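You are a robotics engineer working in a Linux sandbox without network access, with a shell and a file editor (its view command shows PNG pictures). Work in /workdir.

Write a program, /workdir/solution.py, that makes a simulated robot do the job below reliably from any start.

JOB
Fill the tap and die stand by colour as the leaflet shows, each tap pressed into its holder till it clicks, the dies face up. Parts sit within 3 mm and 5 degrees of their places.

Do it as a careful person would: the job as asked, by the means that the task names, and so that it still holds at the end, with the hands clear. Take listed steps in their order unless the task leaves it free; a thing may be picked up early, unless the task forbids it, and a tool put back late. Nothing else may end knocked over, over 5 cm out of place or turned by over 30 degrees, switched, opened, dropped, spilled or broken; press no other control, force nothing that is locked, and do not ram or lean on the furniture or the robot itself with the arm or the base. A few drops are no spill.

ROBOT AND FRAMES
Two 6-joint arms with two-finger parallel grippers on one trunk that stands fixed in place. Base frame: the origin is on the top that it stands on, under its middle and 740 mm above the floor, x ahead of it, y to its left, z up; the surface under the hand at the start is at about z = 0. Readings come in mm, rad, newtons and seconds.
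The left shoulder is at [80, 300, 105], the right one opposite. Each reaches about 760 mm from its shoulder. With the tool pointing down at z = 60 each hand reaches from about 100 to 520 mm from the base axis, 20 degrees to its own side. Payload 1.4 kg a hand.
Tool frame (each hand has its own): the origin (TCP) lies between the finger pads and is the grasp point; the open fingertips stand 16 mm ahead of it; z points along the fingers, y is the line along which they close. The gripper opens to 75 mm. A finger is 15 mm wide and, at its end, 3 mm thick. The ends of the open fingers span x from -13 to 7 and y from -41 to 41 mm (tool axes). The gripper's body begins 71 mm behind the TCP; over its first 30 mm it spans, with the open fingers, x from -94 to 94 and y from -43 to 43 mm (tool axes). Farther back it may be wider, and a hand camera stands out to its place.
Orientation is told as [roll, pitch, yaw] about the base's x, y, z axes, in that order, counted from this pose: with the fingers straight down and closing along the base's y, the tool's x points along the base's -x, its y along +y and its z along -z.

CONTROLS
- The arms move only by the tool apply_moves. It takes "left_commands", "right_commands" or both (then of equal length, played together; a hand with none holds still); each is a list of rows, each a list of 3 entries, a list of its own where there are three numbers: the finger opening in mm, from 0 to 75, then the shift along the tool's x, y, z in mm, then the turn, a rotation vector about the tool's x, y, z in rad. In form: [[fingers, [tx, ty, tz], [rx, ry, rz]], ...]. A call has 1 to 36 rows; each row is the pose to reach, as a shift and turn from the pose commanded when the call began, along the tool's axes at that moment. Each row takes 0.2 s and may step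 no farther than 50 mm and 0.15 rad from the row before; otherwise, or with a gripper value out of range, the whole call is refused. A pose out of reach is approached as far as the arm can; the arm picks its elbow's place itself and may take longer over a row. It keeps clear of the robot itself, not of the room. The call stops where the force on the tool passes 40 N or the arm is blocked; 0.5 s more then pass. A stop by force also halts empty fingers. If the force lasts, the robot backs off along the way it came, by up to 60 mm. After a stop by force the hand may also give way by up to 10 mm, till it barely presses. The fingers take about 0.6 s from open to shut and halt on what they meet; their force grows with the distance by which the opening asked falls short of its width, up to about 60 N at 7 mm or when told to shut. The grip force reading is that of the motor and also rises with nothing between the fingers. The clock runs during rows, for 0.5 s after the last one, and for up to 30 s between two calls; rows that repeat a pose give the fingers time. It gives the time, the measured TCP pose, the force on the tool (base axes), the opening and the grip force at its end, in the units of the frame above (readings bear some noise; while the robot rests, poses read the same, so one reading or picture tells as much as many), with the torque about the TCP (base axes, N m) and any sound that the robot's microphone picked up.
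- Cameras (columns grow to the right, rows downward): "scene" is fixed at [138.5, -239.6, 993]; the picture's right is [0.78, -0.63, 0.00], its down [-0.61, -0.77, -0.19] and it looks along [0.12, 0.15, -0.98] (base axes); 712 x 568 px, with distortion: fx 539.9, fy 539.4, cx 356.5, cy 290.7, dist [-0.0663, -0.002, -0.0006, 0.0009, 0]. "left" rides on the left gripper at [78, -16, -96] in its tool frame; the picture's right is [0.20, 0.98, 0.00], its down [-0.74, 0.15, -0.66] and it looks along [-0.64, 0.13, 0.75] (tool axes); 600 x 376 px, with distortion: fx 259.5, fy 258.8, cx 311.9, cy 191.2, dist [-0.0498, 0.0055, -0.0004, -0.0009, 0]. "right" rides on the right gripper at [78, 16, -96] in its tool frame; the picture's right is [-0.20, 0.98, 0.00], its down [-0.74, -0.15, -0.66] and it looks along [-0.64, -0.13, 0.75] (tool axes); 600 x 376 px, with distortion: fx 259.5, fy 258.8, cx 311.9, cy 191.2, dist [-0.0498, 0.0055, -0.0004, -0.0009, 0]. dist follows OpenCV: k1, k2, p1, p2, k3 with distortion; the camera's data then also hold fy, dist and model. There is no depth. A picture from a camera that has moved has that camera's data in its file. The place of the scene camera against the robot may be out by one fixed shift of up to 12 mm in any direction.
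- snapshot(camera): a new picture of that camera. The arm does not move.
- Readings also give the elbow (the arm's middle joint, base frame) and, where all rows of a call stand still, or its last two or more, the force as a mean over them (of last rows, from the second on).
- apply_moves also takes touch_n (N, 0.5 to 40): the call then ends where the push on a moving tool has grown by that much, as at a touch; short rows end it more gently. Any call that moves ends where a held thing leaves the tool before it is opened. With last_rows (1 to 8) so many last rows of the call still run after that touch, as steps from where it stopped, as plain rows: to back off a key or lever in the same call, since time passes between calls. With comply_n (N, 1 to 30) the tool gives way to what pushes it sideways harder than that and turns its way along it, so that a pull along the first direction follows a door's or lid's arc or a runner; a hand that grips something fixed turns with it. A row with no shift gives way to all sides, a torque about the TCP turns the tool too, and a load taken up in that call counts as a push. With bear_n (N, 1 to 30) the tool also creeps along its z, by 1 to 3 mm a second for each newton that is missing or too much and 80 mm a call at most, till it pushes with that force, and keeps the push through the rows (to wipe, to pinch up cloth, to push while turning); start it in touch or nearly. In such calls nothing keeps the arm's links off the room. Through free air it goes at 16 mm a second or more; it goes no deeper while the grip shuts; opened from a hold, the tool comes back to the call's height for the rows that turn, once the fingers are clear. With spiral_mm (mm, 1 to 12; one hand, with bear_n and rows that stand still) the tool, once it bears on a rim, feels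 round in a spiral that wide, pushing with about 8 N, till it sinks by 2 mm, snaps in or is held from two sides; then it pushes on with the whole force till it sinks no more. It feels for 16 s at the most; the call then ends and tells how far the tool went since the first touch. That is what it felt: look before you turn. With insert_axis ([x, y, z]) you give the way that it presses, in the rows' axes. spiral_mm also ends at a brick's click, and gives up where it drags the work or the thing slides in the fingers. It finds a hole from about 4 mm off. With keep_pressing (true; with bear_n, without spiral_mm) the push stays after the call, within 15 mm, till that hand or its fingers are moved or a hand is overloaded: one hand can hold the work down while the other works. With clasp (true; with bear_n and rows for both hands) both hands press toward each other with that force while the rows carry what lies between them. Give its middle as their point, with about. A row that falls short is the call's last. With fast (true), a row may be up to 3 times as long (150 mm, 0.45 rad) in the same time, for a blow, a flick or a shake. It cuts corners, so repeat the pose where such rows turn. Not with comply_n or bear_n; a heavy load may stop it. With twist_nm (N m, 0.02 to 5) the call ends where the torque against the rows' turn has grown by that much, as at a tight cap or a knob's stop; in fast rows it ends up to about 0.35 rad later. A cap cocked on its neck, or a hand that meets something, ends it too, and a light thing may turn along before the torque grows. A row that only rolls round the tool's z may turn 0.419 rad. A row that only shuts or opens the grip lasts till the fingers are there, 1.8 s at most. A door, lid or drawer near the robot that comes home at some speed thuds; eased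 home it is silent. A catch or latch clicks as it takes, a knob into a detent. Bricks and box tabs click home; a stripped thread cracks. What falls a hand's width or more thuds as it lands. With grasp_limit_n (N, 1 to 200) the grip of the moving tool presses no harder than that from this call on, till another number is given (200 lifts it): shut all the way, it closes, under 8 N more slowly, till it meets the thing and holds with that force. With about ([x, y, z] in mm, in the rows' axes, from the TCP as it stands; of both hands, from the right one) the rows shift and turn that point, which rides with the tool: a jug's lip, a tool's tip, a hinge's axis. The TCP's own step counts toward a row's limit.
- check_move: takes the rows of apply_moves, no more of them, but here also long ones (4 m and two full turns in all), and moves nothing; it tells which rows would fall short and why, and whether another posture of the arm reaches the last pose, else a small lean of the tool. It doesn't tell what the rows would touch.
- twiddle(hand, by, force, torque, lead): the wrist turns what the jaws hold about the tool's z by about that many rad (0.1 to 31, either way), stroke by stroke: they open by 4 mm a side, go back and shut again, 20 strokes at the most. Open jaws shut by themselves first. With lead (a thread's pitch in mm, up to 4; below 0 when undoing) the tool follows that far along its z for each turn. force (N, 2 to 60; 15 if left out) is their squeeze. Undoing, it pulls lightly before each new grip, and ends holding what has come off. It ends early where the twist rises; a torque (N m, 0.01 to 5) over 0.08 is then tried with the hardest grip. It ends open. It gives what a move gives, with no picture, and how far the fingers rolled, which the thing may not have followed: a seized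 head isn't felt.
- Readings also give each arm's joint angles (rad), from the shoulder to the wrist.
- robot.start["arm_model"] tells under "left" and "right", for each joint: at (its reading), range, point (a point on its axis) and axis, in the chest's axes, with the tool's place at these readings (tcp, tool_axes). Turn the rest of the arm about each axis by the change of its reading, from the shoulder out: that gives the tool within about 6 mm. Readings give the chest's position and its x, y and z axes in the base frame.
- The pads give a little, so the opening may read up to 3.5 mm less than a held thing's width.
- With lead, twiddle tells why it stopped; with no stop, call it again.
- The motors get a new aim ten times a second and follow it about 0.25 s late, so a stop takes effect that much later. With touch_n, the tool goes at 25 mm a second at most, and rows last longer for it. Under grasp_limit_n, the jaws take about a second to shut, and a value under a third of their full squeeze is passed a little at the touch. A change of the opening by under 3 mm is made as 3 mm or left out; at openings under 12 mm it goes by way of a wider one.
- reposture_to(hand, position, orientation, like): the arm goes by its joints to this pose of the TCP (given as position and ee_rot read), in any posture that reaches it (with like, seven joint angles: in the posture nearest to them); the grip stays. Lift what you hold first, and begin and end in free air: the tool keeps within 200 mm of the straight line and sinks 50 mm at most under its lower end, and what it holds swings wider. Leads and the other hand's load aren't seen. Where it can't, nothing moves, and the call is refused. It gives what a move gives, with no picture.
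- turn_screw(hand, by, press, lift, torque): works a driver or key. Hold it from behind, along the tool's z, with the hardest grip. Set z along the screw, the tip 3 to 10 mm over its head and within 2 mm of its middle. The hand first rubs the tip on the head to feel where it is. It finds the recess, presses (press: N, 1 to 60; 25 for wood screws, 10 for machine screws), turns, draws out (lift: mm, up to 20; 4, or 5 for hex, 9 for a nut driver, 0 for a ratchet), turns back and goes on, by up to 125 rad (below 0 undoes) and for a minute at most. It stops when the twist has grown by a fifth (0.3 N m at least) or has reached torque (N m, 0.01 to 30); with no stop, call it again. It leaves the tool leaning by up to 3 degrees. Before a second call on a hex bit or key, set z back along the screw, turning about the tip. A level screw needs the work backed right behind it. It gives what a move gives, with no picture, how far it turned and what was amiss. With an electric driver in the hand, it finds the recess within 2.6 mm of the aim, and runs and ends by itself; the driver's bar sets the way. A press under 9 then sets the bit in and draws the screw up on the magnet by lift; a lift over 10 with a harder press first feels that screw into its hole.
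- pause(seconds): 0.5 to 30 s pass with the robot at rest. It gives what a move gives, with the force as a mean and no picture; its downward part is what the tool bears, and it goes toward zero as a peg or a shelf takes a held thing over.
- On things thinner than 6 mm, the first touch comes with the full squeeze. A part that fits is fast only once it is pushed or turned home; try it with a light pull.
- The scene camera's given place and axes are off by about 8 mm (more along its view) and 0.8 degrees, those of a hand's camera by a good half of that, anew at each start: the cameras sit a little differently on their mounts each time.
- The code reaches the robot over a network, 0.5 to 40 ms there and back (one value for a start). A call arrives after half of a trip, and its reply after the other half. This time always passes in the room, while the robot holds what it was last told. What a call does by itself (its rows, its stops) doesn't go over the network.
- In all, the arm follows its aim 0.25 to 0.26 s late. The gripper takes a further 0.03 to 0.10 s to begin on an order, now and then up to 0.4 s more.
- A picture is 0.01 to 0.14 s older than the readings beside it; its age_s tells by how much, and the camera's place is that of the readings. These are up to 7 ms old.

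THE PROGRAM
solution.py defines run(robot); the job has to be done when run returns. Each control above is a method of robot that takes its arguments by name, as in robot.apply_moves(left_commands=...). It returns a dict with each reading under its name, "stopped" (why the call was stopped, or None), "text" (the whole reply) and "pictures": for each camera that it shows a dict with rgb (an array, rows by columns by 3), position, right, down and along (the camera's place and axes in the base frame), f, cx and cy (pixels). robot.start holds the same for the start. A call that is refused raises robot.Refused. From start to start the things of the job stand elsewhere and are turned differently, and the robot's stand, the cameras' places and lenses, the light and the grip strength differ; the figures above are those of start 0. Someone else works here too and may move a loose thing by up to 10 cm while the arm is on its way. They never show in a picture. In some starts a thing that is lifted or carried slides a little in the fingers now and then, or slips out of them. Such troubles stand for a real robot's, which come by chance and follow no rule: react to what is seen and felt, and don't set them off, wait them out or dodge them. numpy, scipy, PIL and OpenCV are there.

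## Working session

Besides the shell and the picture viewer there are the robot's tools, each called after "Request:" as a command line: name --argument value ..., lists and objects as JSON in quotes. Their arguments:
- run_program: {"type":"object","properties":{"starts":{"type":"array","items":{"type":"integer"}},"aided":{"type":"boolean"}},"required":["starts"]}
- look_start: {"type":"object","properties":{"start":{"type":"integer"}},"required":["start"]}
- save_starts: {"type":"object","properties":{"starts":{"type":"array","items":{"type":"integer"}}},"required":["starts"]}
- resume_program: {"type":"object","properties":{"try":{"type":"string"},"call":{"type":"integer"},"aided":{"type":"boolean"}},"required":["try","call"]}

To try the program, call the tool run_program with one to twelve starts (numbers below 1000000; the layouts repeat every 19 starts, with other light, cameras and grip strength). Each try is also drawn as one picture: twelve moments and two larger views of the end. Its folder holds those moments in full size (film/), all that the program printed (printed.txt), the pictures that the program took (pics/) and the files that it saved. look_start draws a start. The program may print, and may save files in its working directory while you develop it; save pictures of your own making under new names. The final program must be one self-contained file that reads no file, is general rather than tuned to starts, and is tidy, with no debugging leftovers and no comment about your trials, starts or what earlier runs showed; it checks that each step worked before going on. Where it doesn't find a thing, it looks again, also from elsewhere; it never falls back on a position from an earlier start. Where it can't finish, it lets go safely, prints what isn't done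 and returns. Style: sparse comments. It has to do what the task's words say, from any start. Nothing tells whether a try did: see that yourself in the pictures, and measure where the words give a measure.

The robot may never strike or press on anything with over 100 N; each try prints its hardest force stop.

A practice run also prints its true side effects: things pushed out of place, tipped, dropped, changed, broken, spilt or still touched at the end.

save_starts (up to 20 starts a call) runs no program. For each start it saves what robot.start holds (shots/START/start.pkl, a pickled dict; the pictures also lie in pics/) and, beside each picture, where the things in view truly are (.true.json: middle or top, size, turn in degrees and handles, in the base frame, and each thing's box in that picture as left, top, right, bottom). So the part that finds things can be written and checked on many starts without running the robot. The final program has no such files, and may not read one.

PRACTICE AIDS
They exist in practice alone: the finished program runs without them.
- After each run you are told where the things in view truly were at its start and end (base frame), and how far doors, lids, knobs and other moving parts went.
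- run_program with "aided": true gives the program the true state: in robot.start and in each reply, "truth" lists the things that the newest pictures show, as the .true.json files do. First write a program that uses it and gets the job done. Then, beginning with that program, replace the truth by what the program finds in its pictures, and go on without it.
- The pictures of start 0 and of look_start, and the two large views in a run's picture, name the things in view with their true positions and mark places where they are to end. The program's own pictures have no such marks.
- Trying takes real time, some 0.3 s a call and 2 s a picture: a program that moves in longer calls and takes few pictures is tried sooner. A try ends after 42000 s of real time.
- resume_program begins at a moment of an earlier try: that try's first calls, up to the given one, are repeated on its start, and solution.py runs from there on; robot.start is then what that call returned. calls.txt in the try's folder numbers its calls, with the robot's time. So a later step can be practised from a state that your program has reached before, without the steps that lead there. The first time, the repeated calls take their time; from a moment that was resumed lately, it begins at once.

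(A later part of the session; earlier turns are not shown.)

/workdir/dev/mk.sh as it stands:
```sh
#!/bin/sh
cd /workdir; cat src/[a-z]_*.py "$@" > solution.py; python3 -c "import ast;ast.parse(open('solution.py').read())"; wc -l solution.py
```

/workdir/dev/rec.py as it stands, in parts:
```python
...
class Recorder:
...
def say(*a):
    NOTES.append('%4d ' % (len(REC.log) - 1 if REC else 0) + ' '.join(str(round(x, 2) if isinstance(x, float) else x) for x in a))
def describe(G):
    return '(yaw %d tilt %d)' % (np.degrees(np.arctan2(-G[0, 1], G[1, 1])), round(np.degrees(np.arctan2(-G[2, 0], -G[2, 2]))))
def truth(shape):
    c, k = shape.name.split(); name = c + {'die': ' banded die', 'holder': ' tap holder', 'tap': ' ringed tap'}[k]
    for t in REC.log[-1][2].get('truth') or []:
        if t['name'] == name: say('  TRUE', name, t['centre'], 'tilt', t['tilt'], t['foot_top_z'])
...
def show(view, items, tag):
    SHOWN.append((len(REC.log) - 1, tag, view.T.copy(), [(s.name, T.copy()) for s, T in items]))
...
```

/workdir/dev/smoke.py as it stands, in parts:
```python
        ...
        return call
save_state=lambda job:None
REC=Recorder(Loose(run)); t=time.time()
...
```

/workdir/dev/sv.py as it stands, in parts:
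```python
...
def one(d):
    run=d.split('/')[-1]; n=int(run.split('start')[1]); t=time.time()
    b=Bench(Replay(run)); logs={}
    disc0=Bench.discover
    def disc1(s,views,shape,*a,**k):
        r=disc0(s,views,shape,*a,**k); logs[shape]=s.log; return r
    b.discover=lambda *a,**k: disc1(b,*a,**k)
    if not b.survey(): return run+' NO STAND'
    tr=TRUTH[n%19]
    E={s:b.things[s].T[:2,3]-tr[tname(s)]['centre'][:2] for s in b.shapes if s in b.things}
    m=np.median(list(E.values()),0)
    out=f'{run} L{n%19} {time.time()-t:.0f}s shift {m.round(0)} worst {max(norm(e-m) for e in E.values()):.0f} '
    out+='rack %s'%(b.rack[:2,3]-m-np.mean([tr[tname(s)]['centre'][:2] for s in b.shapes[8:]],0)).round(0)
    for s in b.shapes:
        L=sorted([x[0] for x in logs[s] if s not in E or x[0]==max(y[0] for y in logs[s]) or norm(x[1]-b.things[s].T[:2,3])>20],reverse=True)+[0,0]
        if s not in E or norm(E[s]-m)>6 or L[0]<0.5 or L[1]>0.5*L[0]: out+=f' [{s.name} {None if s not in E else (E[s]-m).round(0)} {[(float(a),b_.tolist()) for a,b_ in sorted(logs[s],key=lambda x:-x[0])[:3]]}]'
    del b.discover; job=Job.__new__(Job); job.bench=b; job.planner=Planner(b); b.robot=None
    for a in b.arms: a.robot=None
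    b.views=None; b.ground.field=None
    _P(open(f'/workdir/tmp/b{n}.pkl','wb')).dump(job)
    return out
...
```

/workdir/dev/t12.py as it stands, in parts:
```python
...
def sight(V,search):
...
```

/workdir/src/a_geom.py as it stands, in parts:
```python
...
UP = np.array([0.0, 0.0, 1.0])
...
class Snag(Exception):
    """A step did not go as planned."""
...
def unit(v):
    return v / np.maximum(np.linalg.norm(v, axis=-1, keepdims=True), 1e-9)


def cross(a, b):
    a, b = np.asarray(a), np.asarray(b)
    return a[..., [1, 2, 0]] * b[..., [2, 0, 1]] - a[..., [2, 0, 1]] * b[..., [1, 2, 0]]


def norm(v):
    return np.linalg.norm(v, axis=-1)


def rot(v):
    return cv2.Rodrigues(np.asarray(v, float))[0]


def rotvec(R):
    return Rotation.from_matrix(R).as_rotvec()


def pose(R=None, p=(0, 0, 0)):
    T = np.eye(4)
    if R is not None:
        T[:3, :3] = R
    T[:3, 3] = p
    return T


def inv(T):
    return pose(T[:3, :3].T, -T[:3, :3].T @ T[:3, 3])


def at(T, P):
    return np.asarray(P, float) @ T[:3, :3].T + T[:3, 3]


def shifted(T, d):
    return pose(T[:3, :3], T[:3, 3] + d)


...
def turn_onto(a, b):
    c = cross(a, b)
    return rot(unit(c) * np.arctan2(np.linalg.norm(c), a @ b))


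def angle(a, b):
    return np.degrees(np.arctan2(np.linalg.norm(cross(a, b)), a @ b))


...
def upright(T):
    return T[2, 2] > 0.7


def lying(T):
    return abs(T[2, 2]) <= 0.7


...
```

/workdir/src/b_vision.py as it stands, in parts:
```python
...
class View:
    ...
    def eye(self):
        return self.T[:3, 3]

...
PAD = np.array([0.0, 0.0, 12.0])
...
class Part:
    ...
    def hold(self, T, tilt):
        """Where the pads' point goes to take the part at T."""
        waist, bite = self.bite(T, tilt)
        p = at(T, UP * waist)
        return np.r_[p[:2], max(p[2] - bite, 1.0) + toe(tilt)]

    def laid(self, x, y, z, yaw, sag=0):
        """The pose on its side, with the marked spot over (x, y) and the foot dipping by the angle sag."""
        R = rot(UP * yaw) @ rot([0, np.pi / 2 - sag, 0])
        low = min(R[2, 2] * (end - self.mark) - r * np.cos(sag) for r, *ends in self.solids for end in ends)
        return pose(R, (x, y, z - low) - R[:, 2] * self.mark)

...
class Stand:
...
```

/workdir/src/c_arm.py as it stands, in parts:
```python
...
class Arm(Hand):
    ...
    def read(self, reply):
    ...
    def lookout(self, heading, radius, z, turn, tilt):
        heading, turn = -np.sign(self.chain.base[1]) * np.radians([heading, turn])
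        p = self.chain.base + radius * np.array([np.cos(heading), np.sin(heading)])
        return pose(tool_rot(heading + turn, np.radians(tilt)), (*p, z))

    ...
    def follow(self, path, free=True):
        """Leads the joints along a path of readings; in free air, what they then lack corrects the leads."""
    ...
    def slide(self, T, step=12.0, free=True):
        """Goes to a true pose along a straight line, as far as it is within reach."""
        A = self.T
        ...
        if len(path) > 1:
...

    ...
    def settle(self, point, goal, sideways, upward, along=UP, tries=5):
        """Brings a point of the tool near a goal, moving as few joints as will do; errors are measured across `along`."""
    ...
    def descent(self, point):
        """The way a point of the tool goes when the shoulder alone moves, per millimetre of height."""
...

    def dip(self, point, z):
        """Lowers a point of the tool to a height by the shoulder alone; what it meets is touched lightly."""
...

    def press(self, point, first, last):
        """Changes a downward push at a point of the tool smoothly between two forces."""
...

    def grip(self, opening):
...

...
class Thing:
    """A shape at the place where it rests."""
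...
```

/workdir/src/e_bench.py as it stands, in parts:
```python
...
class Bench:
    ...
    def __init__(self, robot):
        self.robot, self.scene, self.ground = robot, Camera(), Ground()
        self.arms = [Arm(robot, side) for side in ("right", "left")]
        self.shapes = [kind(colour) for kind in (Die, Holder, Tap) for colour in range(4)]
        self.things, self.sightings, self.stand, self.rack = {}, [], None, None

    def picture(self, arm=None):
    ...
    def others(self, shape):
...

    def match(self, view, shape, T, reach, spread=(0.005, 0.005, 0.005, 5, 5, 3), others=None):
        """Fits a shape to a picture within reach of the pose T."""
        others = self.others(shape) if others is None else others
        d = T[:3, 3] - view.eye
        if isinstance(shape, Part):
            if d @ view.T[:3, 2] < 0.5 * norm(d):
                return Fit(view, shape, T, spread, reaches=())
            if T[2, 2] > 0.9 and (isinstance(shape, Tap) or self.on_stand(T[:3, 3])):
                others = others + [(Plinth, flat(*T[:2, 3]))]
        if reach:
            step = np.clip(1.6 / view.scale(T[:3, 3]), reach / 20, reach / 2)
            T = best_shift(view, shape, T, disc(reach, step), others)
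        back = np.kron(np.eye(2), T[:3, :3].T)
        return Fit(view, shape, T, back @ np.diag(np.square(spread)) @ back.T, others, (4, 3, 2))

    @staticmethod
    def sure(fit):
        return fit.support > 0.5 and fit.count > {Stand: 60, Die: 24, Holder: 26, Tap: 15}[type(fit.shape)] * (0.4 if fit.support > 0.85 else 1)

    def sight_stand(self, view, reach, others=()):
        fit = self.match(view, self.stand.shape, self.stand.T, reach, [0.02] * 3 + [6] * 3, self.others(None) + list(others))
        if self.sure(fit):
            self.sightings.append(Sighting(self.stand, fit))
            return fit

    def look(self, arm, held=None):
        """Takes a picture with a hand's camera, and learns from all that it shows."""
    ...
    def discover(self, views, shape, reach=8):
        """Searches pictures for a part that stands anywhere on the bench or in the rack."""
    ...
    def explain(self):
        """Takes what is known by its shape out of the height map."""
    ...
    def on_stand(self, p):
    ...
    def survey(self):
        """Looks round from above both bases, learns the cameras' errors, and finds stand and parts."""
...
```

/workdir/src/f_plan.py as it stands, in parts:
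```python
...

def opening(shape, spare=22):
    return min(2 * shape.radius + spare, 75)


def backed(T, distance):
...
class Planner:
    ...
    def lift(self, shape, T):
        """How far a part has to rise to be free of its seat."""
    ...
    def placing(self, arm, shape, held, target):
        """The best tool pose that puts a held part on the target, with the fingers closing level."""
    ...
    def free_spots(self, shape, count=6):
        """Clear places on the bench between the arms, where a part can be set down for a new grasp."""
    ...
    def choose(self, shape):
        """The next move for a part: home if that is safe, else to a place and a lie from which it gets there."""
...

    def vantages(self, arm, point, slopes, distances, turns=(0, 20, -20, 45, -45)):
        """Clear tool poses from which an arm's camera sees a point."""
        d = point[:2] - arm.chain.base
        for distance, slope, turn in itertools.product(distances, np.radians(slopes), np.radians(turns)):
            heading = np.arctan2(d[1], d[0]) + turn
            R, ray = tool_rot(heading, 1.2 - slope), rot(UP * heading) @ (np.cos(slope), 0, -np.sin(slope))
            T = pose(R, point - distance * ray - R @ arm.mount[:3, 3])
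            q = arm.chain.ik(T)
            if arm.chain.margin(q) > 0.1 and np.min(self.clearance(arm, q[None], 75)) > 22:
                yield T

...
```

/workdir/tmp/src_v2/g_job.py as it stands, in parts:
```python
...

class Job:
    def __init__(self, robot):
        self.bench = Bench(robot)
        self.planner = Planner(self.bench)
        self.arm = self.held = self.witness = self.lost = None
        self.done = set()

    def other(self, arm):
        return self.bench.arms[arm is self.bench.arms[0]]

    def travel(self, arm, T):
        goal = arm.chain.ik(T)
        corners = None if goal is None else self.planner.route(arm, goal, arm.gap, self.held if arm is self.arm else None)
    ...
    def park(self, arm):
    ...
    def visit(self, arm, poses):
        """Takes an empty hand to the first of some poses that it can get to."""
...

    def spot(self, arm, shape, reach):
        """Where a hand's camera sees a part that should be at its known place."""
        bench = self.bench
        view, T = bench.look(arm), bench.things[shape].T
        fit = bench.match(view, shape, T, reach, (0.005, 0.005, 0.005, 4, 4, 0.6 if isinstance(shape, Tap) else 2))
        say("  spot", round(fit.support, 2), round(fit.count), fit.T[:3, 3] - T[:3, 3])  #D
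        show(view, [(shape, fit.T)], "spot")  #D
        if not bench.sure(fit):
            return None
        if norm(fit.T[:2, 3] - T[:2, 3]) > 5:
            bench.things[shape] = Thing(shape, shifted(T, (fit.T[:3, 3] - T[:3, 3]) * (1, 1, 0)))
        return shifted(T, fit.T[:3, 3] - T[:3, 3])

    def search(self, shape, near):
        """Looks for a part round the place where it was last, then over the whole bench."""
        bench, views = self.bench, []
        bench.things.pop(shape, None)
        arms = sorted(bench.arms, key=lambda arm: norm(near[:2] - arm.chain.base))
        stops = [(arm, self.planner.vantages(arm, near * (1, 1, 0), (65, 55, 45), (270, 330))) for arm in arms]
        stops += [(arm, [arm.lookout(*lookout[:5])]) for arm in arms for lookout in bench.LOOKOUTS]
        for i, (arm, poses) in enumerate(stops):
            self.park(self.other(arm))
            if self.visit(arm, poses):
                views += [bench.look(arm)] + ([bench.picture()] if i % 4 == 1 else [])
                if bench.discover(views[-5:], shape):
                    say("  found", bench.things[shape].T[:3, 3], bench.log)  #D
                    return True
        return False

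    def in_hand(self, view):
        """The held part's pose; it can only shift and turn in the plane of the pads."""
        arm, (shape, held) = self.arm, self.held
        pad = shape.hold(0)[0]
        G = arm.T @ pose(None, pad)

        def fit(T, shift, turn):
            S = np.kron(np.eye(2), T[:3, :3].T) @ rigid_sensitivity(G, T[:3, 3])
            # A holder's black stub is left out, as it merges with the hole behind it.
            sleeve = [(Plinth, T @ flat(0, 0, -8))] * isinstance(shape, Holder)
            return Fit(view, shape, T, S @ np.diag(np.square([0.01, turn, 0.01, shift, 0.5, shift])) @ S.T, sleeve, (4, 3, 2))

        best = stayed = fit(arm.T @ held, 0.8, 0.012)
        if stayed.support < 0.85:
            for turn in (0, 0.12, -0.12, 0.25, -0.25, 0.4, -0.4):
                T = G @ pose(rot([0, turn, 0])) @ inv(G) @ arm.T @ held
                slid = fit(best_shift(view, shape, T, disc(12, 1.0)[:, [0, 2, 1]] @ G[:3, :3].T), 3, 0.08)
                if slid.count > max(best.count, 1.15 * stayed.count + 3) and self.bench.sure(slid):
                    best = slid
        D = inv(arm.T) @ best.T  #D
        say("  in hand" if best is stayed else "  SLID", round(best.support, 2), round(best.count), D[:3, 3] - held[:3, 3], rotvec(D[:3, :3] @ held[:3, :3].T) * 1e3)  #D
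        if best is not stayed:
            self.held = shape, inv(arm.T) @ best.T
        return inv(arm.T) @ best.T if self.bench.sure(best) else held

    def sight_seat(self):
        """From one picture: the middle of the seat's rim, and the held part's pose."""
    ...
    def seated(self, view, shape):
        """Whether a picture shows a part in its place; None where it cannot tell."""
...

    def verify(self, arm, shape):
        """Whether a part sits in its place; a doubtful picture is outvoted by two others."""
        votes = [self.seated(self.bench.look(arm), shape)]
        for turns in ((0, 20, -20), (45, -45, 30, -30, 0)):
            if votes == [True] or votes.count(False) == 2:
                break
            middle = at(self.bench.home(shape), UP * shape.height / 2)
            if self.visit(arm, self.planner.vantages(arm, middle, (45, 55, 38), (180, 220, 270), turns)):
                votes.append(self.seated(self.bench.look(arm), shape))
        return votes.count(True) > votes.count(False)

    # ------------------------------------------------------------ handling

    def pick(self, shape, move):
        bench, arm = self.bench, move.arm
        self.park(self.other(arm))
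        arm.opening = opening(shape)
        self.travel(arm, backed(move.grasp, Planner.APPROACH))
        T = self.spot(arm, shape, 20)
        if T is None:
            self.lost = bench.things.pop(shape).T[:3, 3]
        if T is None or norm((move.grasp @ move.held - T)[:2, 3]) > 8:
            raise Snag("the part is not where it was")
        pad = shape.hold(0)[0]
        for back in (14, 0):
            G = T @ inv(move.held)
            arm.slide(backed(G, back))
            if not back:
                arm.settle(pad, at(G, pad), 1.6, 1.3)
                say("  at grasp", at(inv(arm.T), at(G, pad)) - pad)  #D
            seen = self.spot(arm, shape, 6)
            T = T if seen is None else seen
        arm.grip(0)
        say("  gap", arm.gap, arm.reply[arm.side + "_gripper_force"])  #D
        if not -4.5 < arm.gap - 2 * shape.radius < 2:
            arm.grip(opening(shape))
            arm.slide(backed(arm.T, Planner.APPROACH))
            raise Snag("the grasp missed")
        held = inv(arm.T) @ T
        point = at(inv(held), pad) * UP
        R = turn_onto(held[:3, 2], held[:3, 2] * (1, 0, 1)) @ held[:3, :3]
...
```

View /workdir/tmp/a.png

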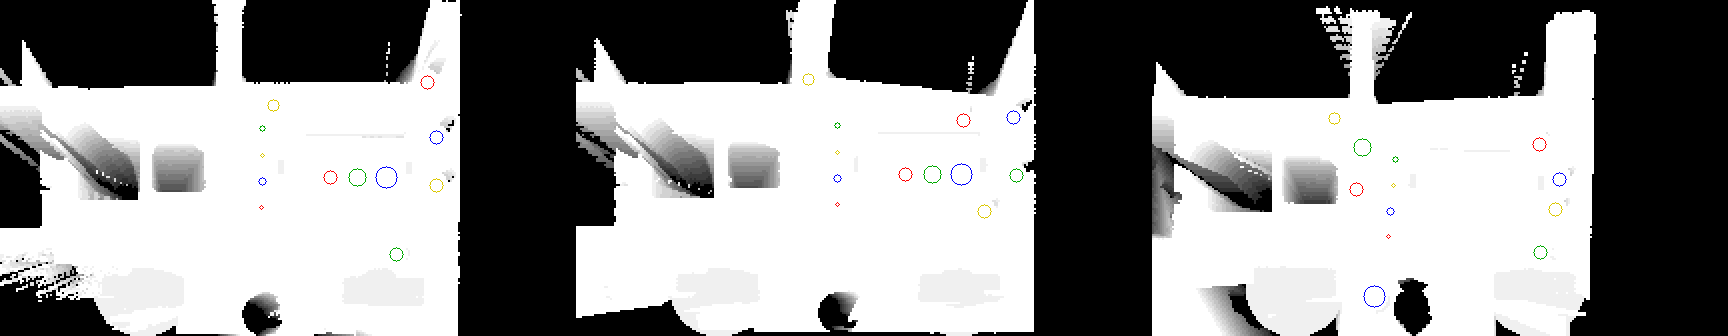

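```bash
cd /workdir; python3 - <<'E'
def sub(f,a,b,n=1):
    s=open(f).read(); assert s.count(a)>=1,(f,a); 
    if n==1: assert s.count(a)==1,(f,a,s.count(a))
    open(f,'w').write(s.replace(a,b))
def cut(f,a,b,new):
    s=open(f).read(); i=s.index(a); j=s.index(b,i) if b else len(s)
    open(f,'w').write(s[:i]+new+s[j:])
A='src/a_geom.py';B='src/b_vision.py';C='src/c_arm.py';E='src/e_bench.py';F='src/f_plan.py';G='src/g_job.py'
sub(F,'''def opening(shape, spare=22):
    return min(2 * shape.radius + spare, 75)''','''def opening(shape):
    return 2 * shape.radius + 18''')
sub(F,'''    def vantages(''','''    def spare(self, arm, shape, held):
        """A free place where a held part can be set down."""
        spots = self.free_spots(shape)
        lies = [shape.laid(*spot[:3, 3], yaw, shape.sags[0]) for spot in spots for yaw in np.arange(6) * np.pi / 3]
        return min(spots + lies, key=lambda T: self.placing(arm, shape, held, T)[0] + 20 * lying(T), default=None)

    def vantages(''')
sub(E,'''        self.things, self.sightings, self.stand, self.rack = {}, [], None, None
''','''        self.things, self.last_seen, self.sightings, self.stand, self.rack = {}, {}, [], None, None
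''')
sub(E,'''    def match(self, view''','''    def forget(self, shape):
        self.last_seen[shape] = self.things.pop(shape).T[:3, 3]

    def match(self, view''')
sub(E,"if T[2, 2] > 0.9 and (isinstance","if upright(T) and (isinstance")
sub(E,'''    @staticmethod
    def sure(fit):''','''    def leeway(self, shape, T):
        """How far a resting part's pose may differ from T, as turns about and shifts along the base's axes."""
        if lying(T):
            return 0.06, 0.06, 0.12, 4, 4, 2
        if self.on_stand(T[:3, 3]):
            return 0.04, 0.04, 0.005, 4, 4, 2.5
        return 0.005, 0.005, 0.005, 4, 4, 0.6 if isinstance(shape, Tap) else 2

    @staticmethod
    def sure(fit):''')
sub(G,"        self.arm = self.held = self.witness = self.lost = None\n        self.done = set()\n","        self.arm = self.held = self.witness = None\n        self.done, self.offsets = set(), {shape: itertools.cycle(self.OFFSETS) for shape in self.bench.shapes}\n")
sub(G,"class Job:\n","class Job:\n    # Aims at a seat, ahead of and beside the camera's view, to be tried in turn.\n    OFFSETS = ((0, 0), (0, 0), (-1.5, 0), (1.5, 0), (0, 1.5), (0, -1.5), (-3, 0), (3, 0))\n\n")
cut(G,"    def spot(self","    def in_hand",'''    def spot(self, arm, shape, reach):
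        """Where a hand's camera sees a part that should be at its known place."""
        bench = self.bench
        view, T = bench.look(arm), bench.things[shape].T
        fit = bench.match(view, shape, T, reach, bench.leeway(shape, T))
        say("  spot", round(fit.support, 2), round(fit.count), fit.T[:3, 3] - T[:3, 3])  #D
        show(view, [(shape, fit.T)], "spot")  #D
        if not bench.sure(fit):
            return None
        if norm(fit.T[:2, 3] - T[:2, 3]) > 5:
            bench.things[shape] = Thing(shape, shifted(fit.T, UP * (T[2, 3] - fit.T[2, 3])))
        return fit.T

    def search(self, shape):
        """Looks for a part round the place where it was last, then over the whole bench."""
        bench, views = self.bench, []
        near = bench.last_seen.get(shape, bench.stand.T[:3, 3]) * (1, 1, 0)
        arms = sorted(bench.arms, key=lambda arm: norm(near[:2] - arm.chain.base))
        stops = [(arm, self.planner.vantages(arm, near, (65, 55, 45), (270, 330))) for arm in arms]
        stops += [(arm, [arm.lookout(*lookout[:5])]) for arm in arms for lookout in bench.LOOKOUTS]
        for i, (arm, poses) in enumerate(stops):
            self.park(self.other(arm))
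            if self.visit(arm, poses):
                views += [bench.look(arm)] + ([bench.picture()] if i % 4 == 1 else [])
                if bench.discover(views[-5:], shape):
                    say("  found", bench.things[shape].T[:3, 3], bench.log)  #D
                    return True
        return False

''')
sub(G,'''        pad = shape.hold(0)[0]
        G = arm.T @ pose(None, pad)
''','''        G = arm.T @ pose(None, PAD)
''')
cut(G,"    def verify(self",None,'''    def verify(self, arm, shape):
        """Whether a part sits in its place; a doubtful picture is outvoted by two others."""
        votes = [self.seated(self.bench.look(arm), shape)]
        for turns in ((0, 20, -20), (45, -45, 30, -30, 0)):
            if votes == [True] or votes.count(False) == 2:
                break
            middle = at(self.bench.home(shape), UP * shape.height / 2)
            if self.visit(arm, self.planner.vantages(arm, middle, (45, 55, 38), (180, 220, 270), turns)):
                votes.append(self.seated(self.bench.look(arm), shape))
        if votes.count(True) > votes.count(False):
            self.done.add(shape)
            self.bench.things[shape] = Thing(shape, self.bench.home(shape))
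        else:
            self.done.discard(shape)
            self.bench.forget(shape)

    def inspect(self):
        """Looks the filled stand over, and goes close to any part that does not show in its place."""
        bench, unseen = self.bench, set(self.done)
        arm = min(bench.arms, key=lambda arm: norm(bench.stand.T[:2, 3] - arm.chain.base))
        self.park(self.other(arm))
        for y in (70, -70):
            if self.visit(arm, self.planner.vantages(arm, at(bench.stand.T, (20, y, 40)), (42, 50, 58), (230, 270, 310))):
                view = bench.look(arm)
                unseen = {shape for shape in unseen if not self.seated(view, shape)}
        for shape in sorted(unseen, key=bench.shapes.index):
            self.verify(arm, shape)

    # ------------------------------------------------------------ handling

    def pick(self, shape, move):
        bench, arm = self.bench, move.arm
        self.park(self.other(arm))
        arm.opening = opening(shape)
        try:
            self.travel(arm, backed(move.grasp, Planner.APPROACH))
        except Snag:
            self.planner.failed.append(move.grasp)
            raise
        T = self.spot(arm, shape, 20)
        if T is None:
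            bench.forget(shape)
        if T is None or norm((move.grasp @ move.held - T)[:2, 3]) > 8:
            raise Snag("the part is not where it was")
        try:
            T = self.close_on(shape, move, T)
        except Snag:
            self.planner.failed.append(move.grasp)
            self.withdraw(arm, shape)
            raise
        held = inv(arm.T) @ T
        point = at(inv(held), PAD) * UP
        R = turn_onto(held[:3, 2], held[:3, 2] * (1, 0, 1)) @ held[:3, :3]
        self.arm, self.held = arm, (shape, pose(R, at(held, point) * (1, 0, 1) - R @ point))
        bench.forget(shape)
        view = bench.look(arm, self.held)
        self.held = shape, self.in_hand(view)
        show(view, [(shape, arm.T @ self.held[1])], "gripped")  #D
        arm.load = shape.weight, at(self.held[1], UP * shape.height / 2)
        arm.doubt = np.maximum(arm.doubt, 0.4)
        arm.slide(shifted(arm.T, UP * self.planner.lift(shape, T)), 8)

    def close_on(self, shape, move, T):
        """Brings the fingers round a part by sight and shuts them; gives the part's pose as last seen."""
        arm, planned = move.arm, move.grasp @ move.held

        def grasp():
            R = turn_onto(planned[:3, 2], T[:3, 2]) if lying(T) else np.eye(3)
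            R = rot(UP * rotvec(R)[2]) @ move.grasp[:3, :3]
            return pose(R, shape.hold(T, np.arctan2(-R[2, 0], -R[2, 2])) - R @ PAD)

        for turn, back in enumerate((14, 0, 0, 0)):
            if turn < 2:
                arm.slide(backed(grasp(), back))
            if not back:
                arm.settle(PAD, at(grasp(), PAD), 1.6, 1.3)
            seen = self.spot(arm, shape, 6)
            T = T if seen is None else seen
            miss = at(grasp(), PAD) - at(arm.T, PAD)
            say("  at grasp", miss)  #D
            if not back and norm(miss[:2]) < 2.6 + 0.4 * turn and abs(miss[2]) < 1.6 + 0.4 * turn:
                break
        else:
            raise Snag("the fingers do not get round the part")
        if lying(T) and at(grasp(), PAD)[2] < 10:
            arm.dip(PAD, at(grasp(), PAD)[2] - 3)
        arm.grip(0)
        say("  gap", arm.gap, arm.reply[arm.side + "_gripper_force"])  #D
        if not 2 * (shape.slim if lying(T) else shape.radius) - 4.5 < arm.gap < 2 * shape.radius + 2:
            raise Snag("the grasp missed")
        return T

    def withdraw(self, arm, shape):
        arm.follow([arm.q], free=False)
        arm.grip(opening(shape))
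        arm.doubt = np.maximum(arm.doubt, 0.4)
        arm.slide(backed(arm.T, Planner.APPROACH))

    def put(self, target):
        """Carries the held part to a target and lets go; tells whether it should now be in its place."""
        bench, arm, (shape, held) = self.bench, self.arm, self.held
        cost, G = self.planner.placing(arm, shape, held, target)
        if not np.isfinite(cost):
            raise Snag("no way to set the part down")
        self.travel(arm, shifted(G, UP * self.planner.lift(shape, target)))
        home = bench.on_stand(target[:3, 3]) and self.insert()
        if not bench.on_stand(target[:3, 3]):
            held = self.in_hand(bench.look(arm, self.held))
            arm.slide(self.levelled(held, target[:3, 3] + 5 * UP, target[:3, 2]))
            for z in (2, 6):
                arm.dip(held[:3, 3], target[2, 3] - z)
            target = shifted(target, (at(arm.T, held[:3, 3]) - target[:3, 3]) * (1, 1, 0))
        self.held = self.witness = arm.load = None
        bench.things[shape] = Thing(shape, target)
        self.withdraw(arm, shape)
        return home

    def levelled(self, held, p, axis=UP):
        """The tool's pose, turned as little as need be, that holds the part along an axis with its foot at p."""
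        R = turn_onto(self.arm.T[:3, :3] @ held[:3, 2], axis) @ self.arm.T[:3, :3]
        return pose(R, p - R @ held[:3, 3])

    def align(self, offset):
        """Brings the part's foot just over its seat, by sight."""
        arm = self.arm
        for turn in range(6):
            rim, held = self.sight_seat()
            foot = held[:3, 3]
            along = arm.descent(foot)
            goal = rim + offset + 4.5 * along
            miss, tilt = goal - at(arm.T, foot), angle((arm.T @ held)[:3, 2], UP)
            aside = norm(miss - along * miss[2])
            say("  miss", miss - along * miss[2], miss[2], "tilt", round(tilt, 1))  #D
            if tilt > 6:
                raise Snag("the part has turned in the fingers")
            if aside < 0.6 + 0.2 * turn and abs(miss[2]) < 3.5 and tilt < 2.5:
                return rim, held
            if norm(miss) > 6 or tilt > 2:
                arm.slide(self.levelled(held, goal + UP))
            arm.settle(foot, goal, 0.5, 2.5, along)
        raise Snag("the part cannot be brought over its seat")

    def insert(self):
        """Sets the held part into its seat; tells whether it is home, which a tap held aslant is not yet."""
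        arm, shape = self.arm, self.held[0]
        if isinstance(shape, Tap) and not self.witness:
            other, own = self.other(arm), unit((arm.T @ arm.mount)[:2, 2])
            poses = self.planner.vantages(other, self.bench.home(shape)[:3, 3] + UP * 45, (38, 48), (230, 290, 360, 450))
            if self.visit(other, (T for T in poses if abs(unit((T @ other.mount)[:2, 2]) @ own) < 0.8)):
                self.witness = other
        ahead = unit((arm.T @ arm.mount)[:3, 2] * (1, 1, 0))
        arm.clicked = False
        for attempt, (forward, sideways) in zip(range(8), self.offsets[shape]):
            rim, held = self.align(forward * ahead + sideways * cross(UP, ahead))
            foot = held[:3, 3]
            entered = self.enter(rim, foot)
            # A die's pocket is too shallow to be sure of by feel; the look afterwards decides.
            if isinstance(shape, Die) and (entered or attempt >= 2):
                return True
            if entered and self.sink(rim, held):
                if isinstance(shape, Tap) and held[2, 2] > -0.8:
                    return arm.clicked
                if isinstance(shape, Holder) or self.click(foot):
                    return True
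            arm.follow([arm.q], free=False)
            arm.slide(shifted(arm.T, UP * (rim[2] + 7 - at(arm.T, foot)[2])))
        raise Snag("the part does not go in")

    def enter(self, rim, foot):
        """Lowers the part, and tells whether it went past the rim."""
        arm, shape = self.arm, self.held[0]
        enough = 2.2 if isinstance(shape, Die) else 4.5
        for z in (-5, -9, -12):
            arm.dip(foot, rim[2] + z)
            say("  lower", z, at(arm.T, foot) - rim)  #D
            if z < -5 and at(arm.T, foot)[2] < rim[2] - enough:
                return True
        if not isinstance(shape, Die):
            arm.press(foot, 0, 7)
            say("  nudge", at(arm.T, foot) - rim)  #D
        return at(arm.T, foot)[2] < rim[2] - enough - 1

    def sink(self, rim, held):
        """Leads a holder or tap down its hole, and tells whether it got deep enough."""
        arm, foot = self.arm, held[:3, 3]
        for depth in (12, 19, 24, 24):
            arm.slide(self.levelled(held, rim - UP * depth), 4, free=False)
            say("  sink", depth, at(arm.T, foot) - rim, arm.reply[arm.side + "_force"], arm.clicked)  #D
            if depth > 20 and at(arm.T, foot)[2] < rim[2] - 16:
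                return True
        return arm.clicked

    def click(self, point):
        """Presses ever harder until the tap is heard to click."""
        arm, force = self.arm, 0
        while force < 36 and not arm.clicked:
            arm.press(point, force, max(force + 4.4, 10))
            force = max(force + 4.4, 10)
            say("  press", force, at(arm.T, point), arm.reply[arm.side + "_force"], arm.clicked)  #D
        if force:
            arm.press(point, force, 0)
        self.in_hand(self.bench.picture(arm))  #D
        return arm.clicked

    # ------------------------------------------------------------ the order of work

    def recover(self):
        """Notes a part that has slipped out, or lifts a held one out of contact."""
        arm = self.arm
        if self.held and arm.gap < 3:
            self.bench.last_seen[self.held[0]] = at(arm.T, self.held[1][:3, 3])
            self.held = self.witness = arm.load = None
        elif self.held:
            with contextlib.suppress(Snag):
                arm.slide(shifted(arm.T, UP * np.clip(70 - at(arm.T, self.held[1][:3, 3])[2], 0, 25)), 8)

    def fill(self, shape, dearest):
        """Brings one part to its place in as many moves as it takes, unless the next move costs too much."""
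        bench, target, snags = self.bench, None, 0
        for attempt in range(12):
            try:
                if not self.held:
                    if shape in self.done or attempt > 8 or shape not in bench.things and not self.search(shape):
                        return
                    bench.explain()
                    move = self.planner.choose(shape)
                    if move.cost >= dearest:
                        return
                    say(shape.name, move.arm.side, describe(move.grasp), round(move.cost, 1), move.target[:3, 3])  #D
                    target, snags = move.target, 0
                    self.pick(shape, move)
                elif snags > 2:
                    target = self.planner.spare(self.arm, *self.held)
                home = target is not None and self.put(target)
                truth(shape)  #D
                if home:
                    self.verify(self.arm, shape)
            except Snag as snag:
                say("SNAG", snag)  #D
                truth(shape)  #D
                snags += 1
                self.recover()

    def work(self):
        bench = self.bench
        if not any(bench.survey() for _ in range(2)):
            return
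        dies, holders, taps = bench.shapes[:4], bench.shapes[4:8], bench.shapes[8:]
        for _ in range(2):
            # Awkward parts wait till their neighbours of the same step are out of the way.
            for shapes, dearest in itertools.product((dies, holders, taps), (12, np.inf)):
                for shape in shapes:
                    if shape not in self.done and (shape not in taps or holders[shape.colour] in self.done):
                        save_state(self)  #D
                        self.fill(shape, dearest)
                    if self.held:
                        return
            self.inspect()
            if len(self.done) == len(bench.shapes):
                return

    def finish(self):
        """Lowers and lets go of anything still held, and takes both hands clear."""
        arm = self.arm
        if self.held:
            with contextlib.suppress(Snag):
                foot = self.held[1][:3, 3]
                arm.dip(foot, Stand.height * self.bench.on_stand(at(arm.T, foot)))
            shape, self.held, arm.load = self.held[0], None, None
            with contextlib.suppress(Snag):
                self.withdraw(arm, shape)
        for arm in self.bench.arms * 2 if self.bench.stand else ():
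            with contextlib.suppress(Snag):
                self.park(arm)
        left = [shape.name for shape in self.bench.shapes if shape not in self.done]
        print("Not done: " + ", ".join(left) if left else "All dies, holders and taps are in place.")


def run(robot):
    job = Job(robot)
    try:
        with contextlib.suppress(Snag):
            job.work()
    finally:
        job.finish()
''')
E
cat > dev/e10.py <<'E'


_run = run
def run(robot):
    global REC
    REC = Recorder(robot)
    try: _run(REC)
    except Exception: say(traceback.format_exc()); print(traceback.format_exc()[-400:])
    finish()
E
sed -i 's/^save_state=lambda job:None/save_state=lambda job:None\nif int(run[:3])<17: Bench.LOOKOUTS=Bench.LOOKOUTS[:9]/' dev/smoke.py
sed -i 's/    b=Bench(Replay(run)); logs={}/    b=Bench(Replay(run)); logs={}\n    if int(run[:3])<17: b.LOOKOUTS=Bench.LOOKOUTS[:9]/' dev/sv.py
export OMP_NUM_THREADS=1 OPENBLAS_NUM_THREADS=1; python3 dev/smoke.py 015_start203 40 | grep -v pulse | cut -c1-150
```

```text
  42 yellow die left (yaw -38 tilt 20) 5.9 [ 339.2  -101.15   22.  ]
  45   spot 0.99 67 [ 0.91 -3.78  0.78]
  47   spot 1.0 68 [-0.11 -1.78 -0.22]
  47   at grasp [  1.17  -1.72 -20.93]
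  49   spot 0.88 60 [-0.68 -1.18 -0.16]
  49   at grasp [-1.06  0.82 -1.37]
  50   gap 28.6 52.3
  51   in hand 1.0 48 [-0.76  0.23 -0.19] [-3.61 -1.91  1.52]
  54   in hand 0.94 45 [ 0.25 -0.02 -0.17] [  0.21 -23.12  -0.03]
  54   stand 0.87 127 [-0.53 -1.25 -0.12]
  54   ERR [ 8.21  1.53 -0.74] rim [ 338.79 -102.35   25.88]
  54   miss [ 0.69 -2.09  0.  ] -5.86 tilt 0.9
  59   in hand 0.98 47 [ 0.28 -0.02 -0.23] [ -0.43 -23.08   0.19]
  59   stand 0.86 120 [ 0.43 -0.51  0.34]
  59   ERR [ 6.87  0.84 -0.44] rim [ 339.69 -101.68   26.34]
  59   miss [1.8  0.87 0.  ] 1.89 tilt 0.9
  62   in hand 0.97 46 [ 0.26 -0.05 -0.25] [  0.5  -23.81  -0.16]
  62   stand 0.82 116 [ 0.57 -0.56 -0.08]
  62   ERR [ 6.8   0.87 -0.13] rim [ 339.78 -101.7    25.92]
  62   miss [ 0.8  -0.17  0.  ] 1.78 tilt 0.5
  63   lower -5 [-1.19  0.32  0.53]
  64   lower -9 [-1.38  0.54 -0.02]
  65   lower -12 [-1.26  0.64 -2.36]
  68   TRUE yellow banded die [346.0, -100.0, 27.0] tilt 0 [22.0, 33.0]
  69   seated? yellow die 1.0 57 0.86 0.4 0.9
  69 red die right (yaw 27 tilt 10) 7.2 [ 338.48 -166.07   22.  ]
71 40.47161531448364
```

```bash
cd /workdir; sh dev/mk.sh dev/rec.py dev/e10.py
```

```text
1990 solution.py
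```

Request:
run_program --starts '[245,239,234,230]' --aided true

```text
start 245: the program ran to its end; ended at 96 s after 47 calls; force stops 0; side effects: none; picture: runs/017_start245/film.png
truly, at the start (base frame, mm): yellow tap holder middle [344.0, -419.0, 23.0], turned -1.0 degrees; yellow banded die middle [663.0, 6.0, 6.0], turned -27.0 degrees; red tap holder middle [493.0, -341.0, 23.0], turned 150.0 degrees; red banded die middle [346.0, 85.0, 7.0], turned -70.0 degrees; green tap holder middle [207.0, -247.0, 23.0], turned 82.0 degrees; green banded die middle [540.0, 35.0, 9.0], turned -71.0 degrees; blue tap holder middle [486.0, -436.0, 23.0], turned 61.0 degrees; blue banded die middle [154.0, 183.0, 11.0], turned 77.0 degrees; yellow ringed tap middle [321.0, 1.0, 49.0], turned -83.0 degrees; red ringed tap middle [192.0, -16.0, 54.0], turned -83.0 degrees; green ringed tap middle [385.0, 9.0, 61.0], turned -83.0 degrees; blue ringed tap middle [256.0, -8.0, 64.0], turned -83.0 degrees; knurled nut middle [357.0, 338.0, 86.0], turned -90.0 degrees; pipe guide middle [357.0, 383.0, 77.0], turned -90.0 degrees; die head cover middle [357.0, 383.0, 71.0], turned -90.0 degrees; chaser middle [381.0, 407.0, 45.0], turned 45.0 degrees
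truly, at the end (base frame, mm): yellow tap holder middle [344.0, -419.0, 23.0], turned -1.0 degrees; yellow banded die middle [663.0, 6.0, 6.0], turned -27.0 degrees; red tap holder middle [493.0, -341.0, 23.0], turned 150.0 degrees; red banded die middle [346.0, 85.0, 7.0], turned -70.0 degrees; green tap holder middle [207.0, -247.0, 23.0], turned 82.0 degrees; green banded die middle [540.0, 35.0, 9.0], turned -71.0 degrees; blue tap holder middle [486.0, -436.0, 23.0], turned 61.0 degrees; blue banded die middle [154.0, 183.0, 11.0], turned 77.0 degrees; yellow ringed tap middle [321.0, 1.0, 49.0], turned -83.0 degrees; red ringed tap middle [192.0, -16.0, 54.0], turned -83.0 degrees; green ringed tap middle [385.0, 9.0, 61.0], turned -83.0 degrees; blue ringed tap middle [256.0, -8.0, 64.0], turned -83.0 degrees; knurled nut middle [357.0, 428.0, 86.0], turned -90.0 degrees; pipe guide middle [357.0, 383.0, 77.0], turned -90.0 degrees; knurled nut middle [357.0, 338.0, 86.0], turned -90.0 degrees; die head cover middle [357.0, 383.0, 71.0], turned -90.0 degrees
Not done: yellow die, red die, green die, blue die, yellow holder, red holder, green holder, blue holder, yellow tap, red tap, green tap, blue tap
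real time 639

start 239: the program ran to its end; ended at 98 s after 47 calls; force stops 0; side effects: none; picture: runs/017_start239/film.png
truly, at the start (base frame, mm): yellow tap holder middle [254.0, -361.0, 23.0], turned -48.0 degrees; yellow banded die middle [582.0, 79.0, 6.0], turned -24.0 degrees; red tap holder middle [480.0, -307.0, 23.0], turned -113.0 degrees; red banded die middle [302.0, 73.0, 7.0], turned -90.0 degrees; green tap holder middle [343.0, -440.0, 23.0], turned -101.0 degrees; green banded die middle [491.0, 96.0, 9.0], turned -64.0 degrees; blue tap holder middle [488.0, -433.0, 23.0], turned 98.0 degrees; blue banded die middle [155.0, 47.0, 11.0], turned 101.0 degrees; yellow ringed tap middle [402.0, 6.0, 49.0], turned -90.0 degrees; red ringed tap middle [272.0, 6.0, 54.0], turned -90.0 degrees; green ringed tap middle [467.0, 6.0, 61.0], turned -90.0 degrees; blue ringed tap middle [337.0, 6.0, 64.0], turned -90.0 degrees; knurled nut middle [357.0, 338.0, 86.0], turned -90.0 degrees; pipe guide middle [357.0, 383.0, 77.0], turned -90.0 degrees; die head cover middle [357.0, 383.0, 71.0], turned -90.0 degrees; chaser middle [333.0, 359.0, 45.0], turned -135.0 degrees
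truly, at the end (base frame, mm): yellow tap holder middle [254.0, -361.0, 23.0], turned -48.0 degrees; yellow banded die middle [582.0, 79.0, 6.0], turned -24.0 degrees; red tap holder middle [480.0, -307.0, 23.0], turned -113.0 degrees; red banded die middle [302.0, 73.0, 7.0], turned -90.0 degrees; green tap holder middle [343.0, -440.0, 23.0], turned -101.0 degrees; green banded die middle [491.0, 96.0, 9.0], turned -64.0 degrees; blue tap holder middle [488.0, -433.0, 23.0], turned 98.0 degrees; blue banded die middle [155.0, 47.0, 11.0], turned 101.0 degrees; yellow ringed tap middle [402.0, 6.0, 49.0], turned -90.0 degrees; red ringed tap middle [272.0, 6.0, 54.0], turned -90.0 degrees; green ringed tap middle [467.0, 6.0, 61.0], turned -90.0 degrees; blue ringed tap middle [337.0, 6.0, 64.0], turned -90.0 degrees; knurled nut middle [357.0, 428.0, 86.0], turned -90.0 degrees; pipe guide middle [357.0, 383.0, 77.0], turned -90.0 degrees; knurled nut middle [357.0, 338.0, 86.0], turned -90.0 degrees; die head cover middle [357.0, 383.0, 71.0], turned -90.0 degrees
Not done: yellow die, red die, green die, blue die, yellow holder, red holder, green holder, blue holder, yellow tap, red tap, green tap, blue tap
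real time 909

start 234: the program ran to its end; ended at 96 s after 47 calls; force stops 0; side effects: none; picture: runs/017_start234/film.png
truly, at the start (base frame, mm): yellow banded die middle [563.0, -126.0, 6.0], turned 24.0 degrees; red tap holder middle [454.0, -359.0, 23.0], turned 103.0 degrees; red banded die middle [320.0, -103.0, 7.0], turned -70.0 degrees; green tap holder middle [135.0, -540.0, 23.0], turned 107.0 degrees; green banded die middle [430.0, -126.0, 9.0], turned -165.0 degrees; blue tap holder middle [453.0, -603.0, 23.0], turned 71.0 degrees; blue banded die middle [173.0, -167.0, 11.0], turned 148.0 degrees; yellow ringed tap middle [402.0, -194.0, 49.0], turned -90.0 degrees; red ringed tap middle [272.0, -194.0, 54.0], turned -90.0 degrees; green ringed tap middle [467.0, -194.0, 61.0], turned -90.0 degrees; blue ringed tap middle [337.0, -194.0, 64.0], turned -90.0 degrees; knurled nut middle [357.0, 228.0, 86.0], turned -90.0 degrees; pipe guide middle [357.0, 183.0, 77.0], turned -90.0 degrees; die head cover middle [357.0, 183.0, 71.0], turned -90.0 degrees; draining block middle [370.0, -194.0, 14.0], turned -90.0 degrees; chaser middle [381.0, 159.0, 45.0], turned -45.0 degrees
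truly, at the end (base frame, mm): yellow tap holder middle [270.0, -623.0, 23.0], turned -120.0 degrees; yellow banded die middle [563.0, -126.0, 6.0], turned 24.0 degrees; red tap holder middle [454.0, -359.0, 23.0], turned 103.0 degrees; red banded die middle [320.0, -103.0, 7.0], turned -70.0 degrees; green tap holder middle [135.0, -540.0, 23.0], turned 107.0 degrees; green banded die middle [430.0, -126.0, 9.0], turned -165.0 degrees; blue tap holder middle [453.0, -603.0, 23.0], turned 71.0 degrees; blue banded die middle [173.0, -167.0, 11.0], turned 148.0 degrees; yellow ringed tap middle [402.0, -194.0, 49.0], turned -90.0 degrees; red ringed tap middle [272.0, -194.0, 54.0], turned -90.0 degrees; green ringed tap middle [467.0, -194.0, 61.0], turned -90.0 degrees; blue ringed tap middle [337.0, -194.0, 64.0], turned -90.0 degrees; planet pin middle [250.0, 432.0, 36.0], turned -90.0 degrees; planet pin middle [250.0, 479.0, 36.0], turned -90.0 degrees; planet pin middle [250.0, 385.0, 36.0], turned -90.0 degrees; draining block middle [370.0, -194.0, 14.0], turned -90.0 degrees
Not done: yellow die, red die, green die, blue die, yellow holder, red holder, green holder, blue holder, yellow tap, red tap, green tap, blue tap
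real time 444

start 230: the program ran to its end; ended at 640 s after 450 calls; force stops 0; side effects: none; picture: runs/017_start230/film.png
truly, at the start (base frame, mm): yellow tap holder middle [243.0, -413.0, 23.0], turned 104.0 degrees; yellow banded die middle [461.0, 80.0, 6.0], turned -82.0 degrees; red tap holder middle [478.0, -398.0, 23.0], turned -26.0 degrees; red banded die middle [246.0, 52.0, 7.0], turned 148.0 degrees; green tap holder middle [236.0, -310.0, 23.0], turned 146.0 degrees; green banded die middle [372.0, 80.0, 9.0], turned -99.0 degrees; blue tap holder middle [364.0, -434.0, 23.0], turned -112.0 degrees; blue banded die middle [99.0, 34.0, 11.0], turned -168.0 degrees; yellow ringed tap middle [453.0, -3.0, 49.0], turned -96.0 degrees; red ringed tap middle [324.0, 10.0, 54.0], turned -96.0 degrees; green ringed tap middle [518.0, -9.0, 61.0], turned -96.0 degrees; blue ringed tap middle [389.0, 4.0, 64.0], turned -96.0 degrees; knurled nut middle [357.0, 338.0, 86.0], turned -90.0 degrees; pipe guide middle [357.0, 383.0, 77.0], turned -90.0 degrees; die head cover middle [357.0, 383.0, 71.0], turned -90.0 degrees; chaser middle [333.0, 359.0, 45.0], turned -135.0 degrees
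truly, at the end (base frame, mm): yellow tap holder middle [407.0, -100.0, 29.0], turned 129.0 degrees; yellow banded die middle [347.0, -100.0, 27.0], turned 169.0 degrees; red tap holder middle [407.0, -165.0, 29.0], turned -52.0 degrees; red banded die middle [347.0, -165.0, 29.0], turned 112.0 degrees; green tap holder middle [407.0, -232.0, 29.0], turned 123.0 degrees; green banded die middle [347.0, -232.0, 31.0], turned 147.0 degrees; blue tap holder middle [407.0, -303.0, 29.0], turned -154.0 degrees; blue banded die middle [347.0, -304.0, 33.0], turned 170.0 degrees; yellow ringed tap middle [407.0, -100.0, 72.0], turned -90.0 degrees; red ringed tap middle [407.0, -165.0, 77.0], turned -100.0 degrees; green ringed tap middle [407.0, -232.0, 84.0], turned -116.0 degrees; blue ringed tap middle [407.0, -303.0, 87.0], turned -138.0 degrees; knurled nut middle [357.0, 338.0, 86.0], turned -90.0 degrees; pipe guide middle [357.0, 383.0, 77.0], turned -90.0 degrees; chaser middle [333.0, 359.0, 45.0], turned -135.0 degrees; die head cover middle [357.0, 383.0, 71.0], turned -90.0 degrees
All dies, holders and taps are in place.
real time 832
```

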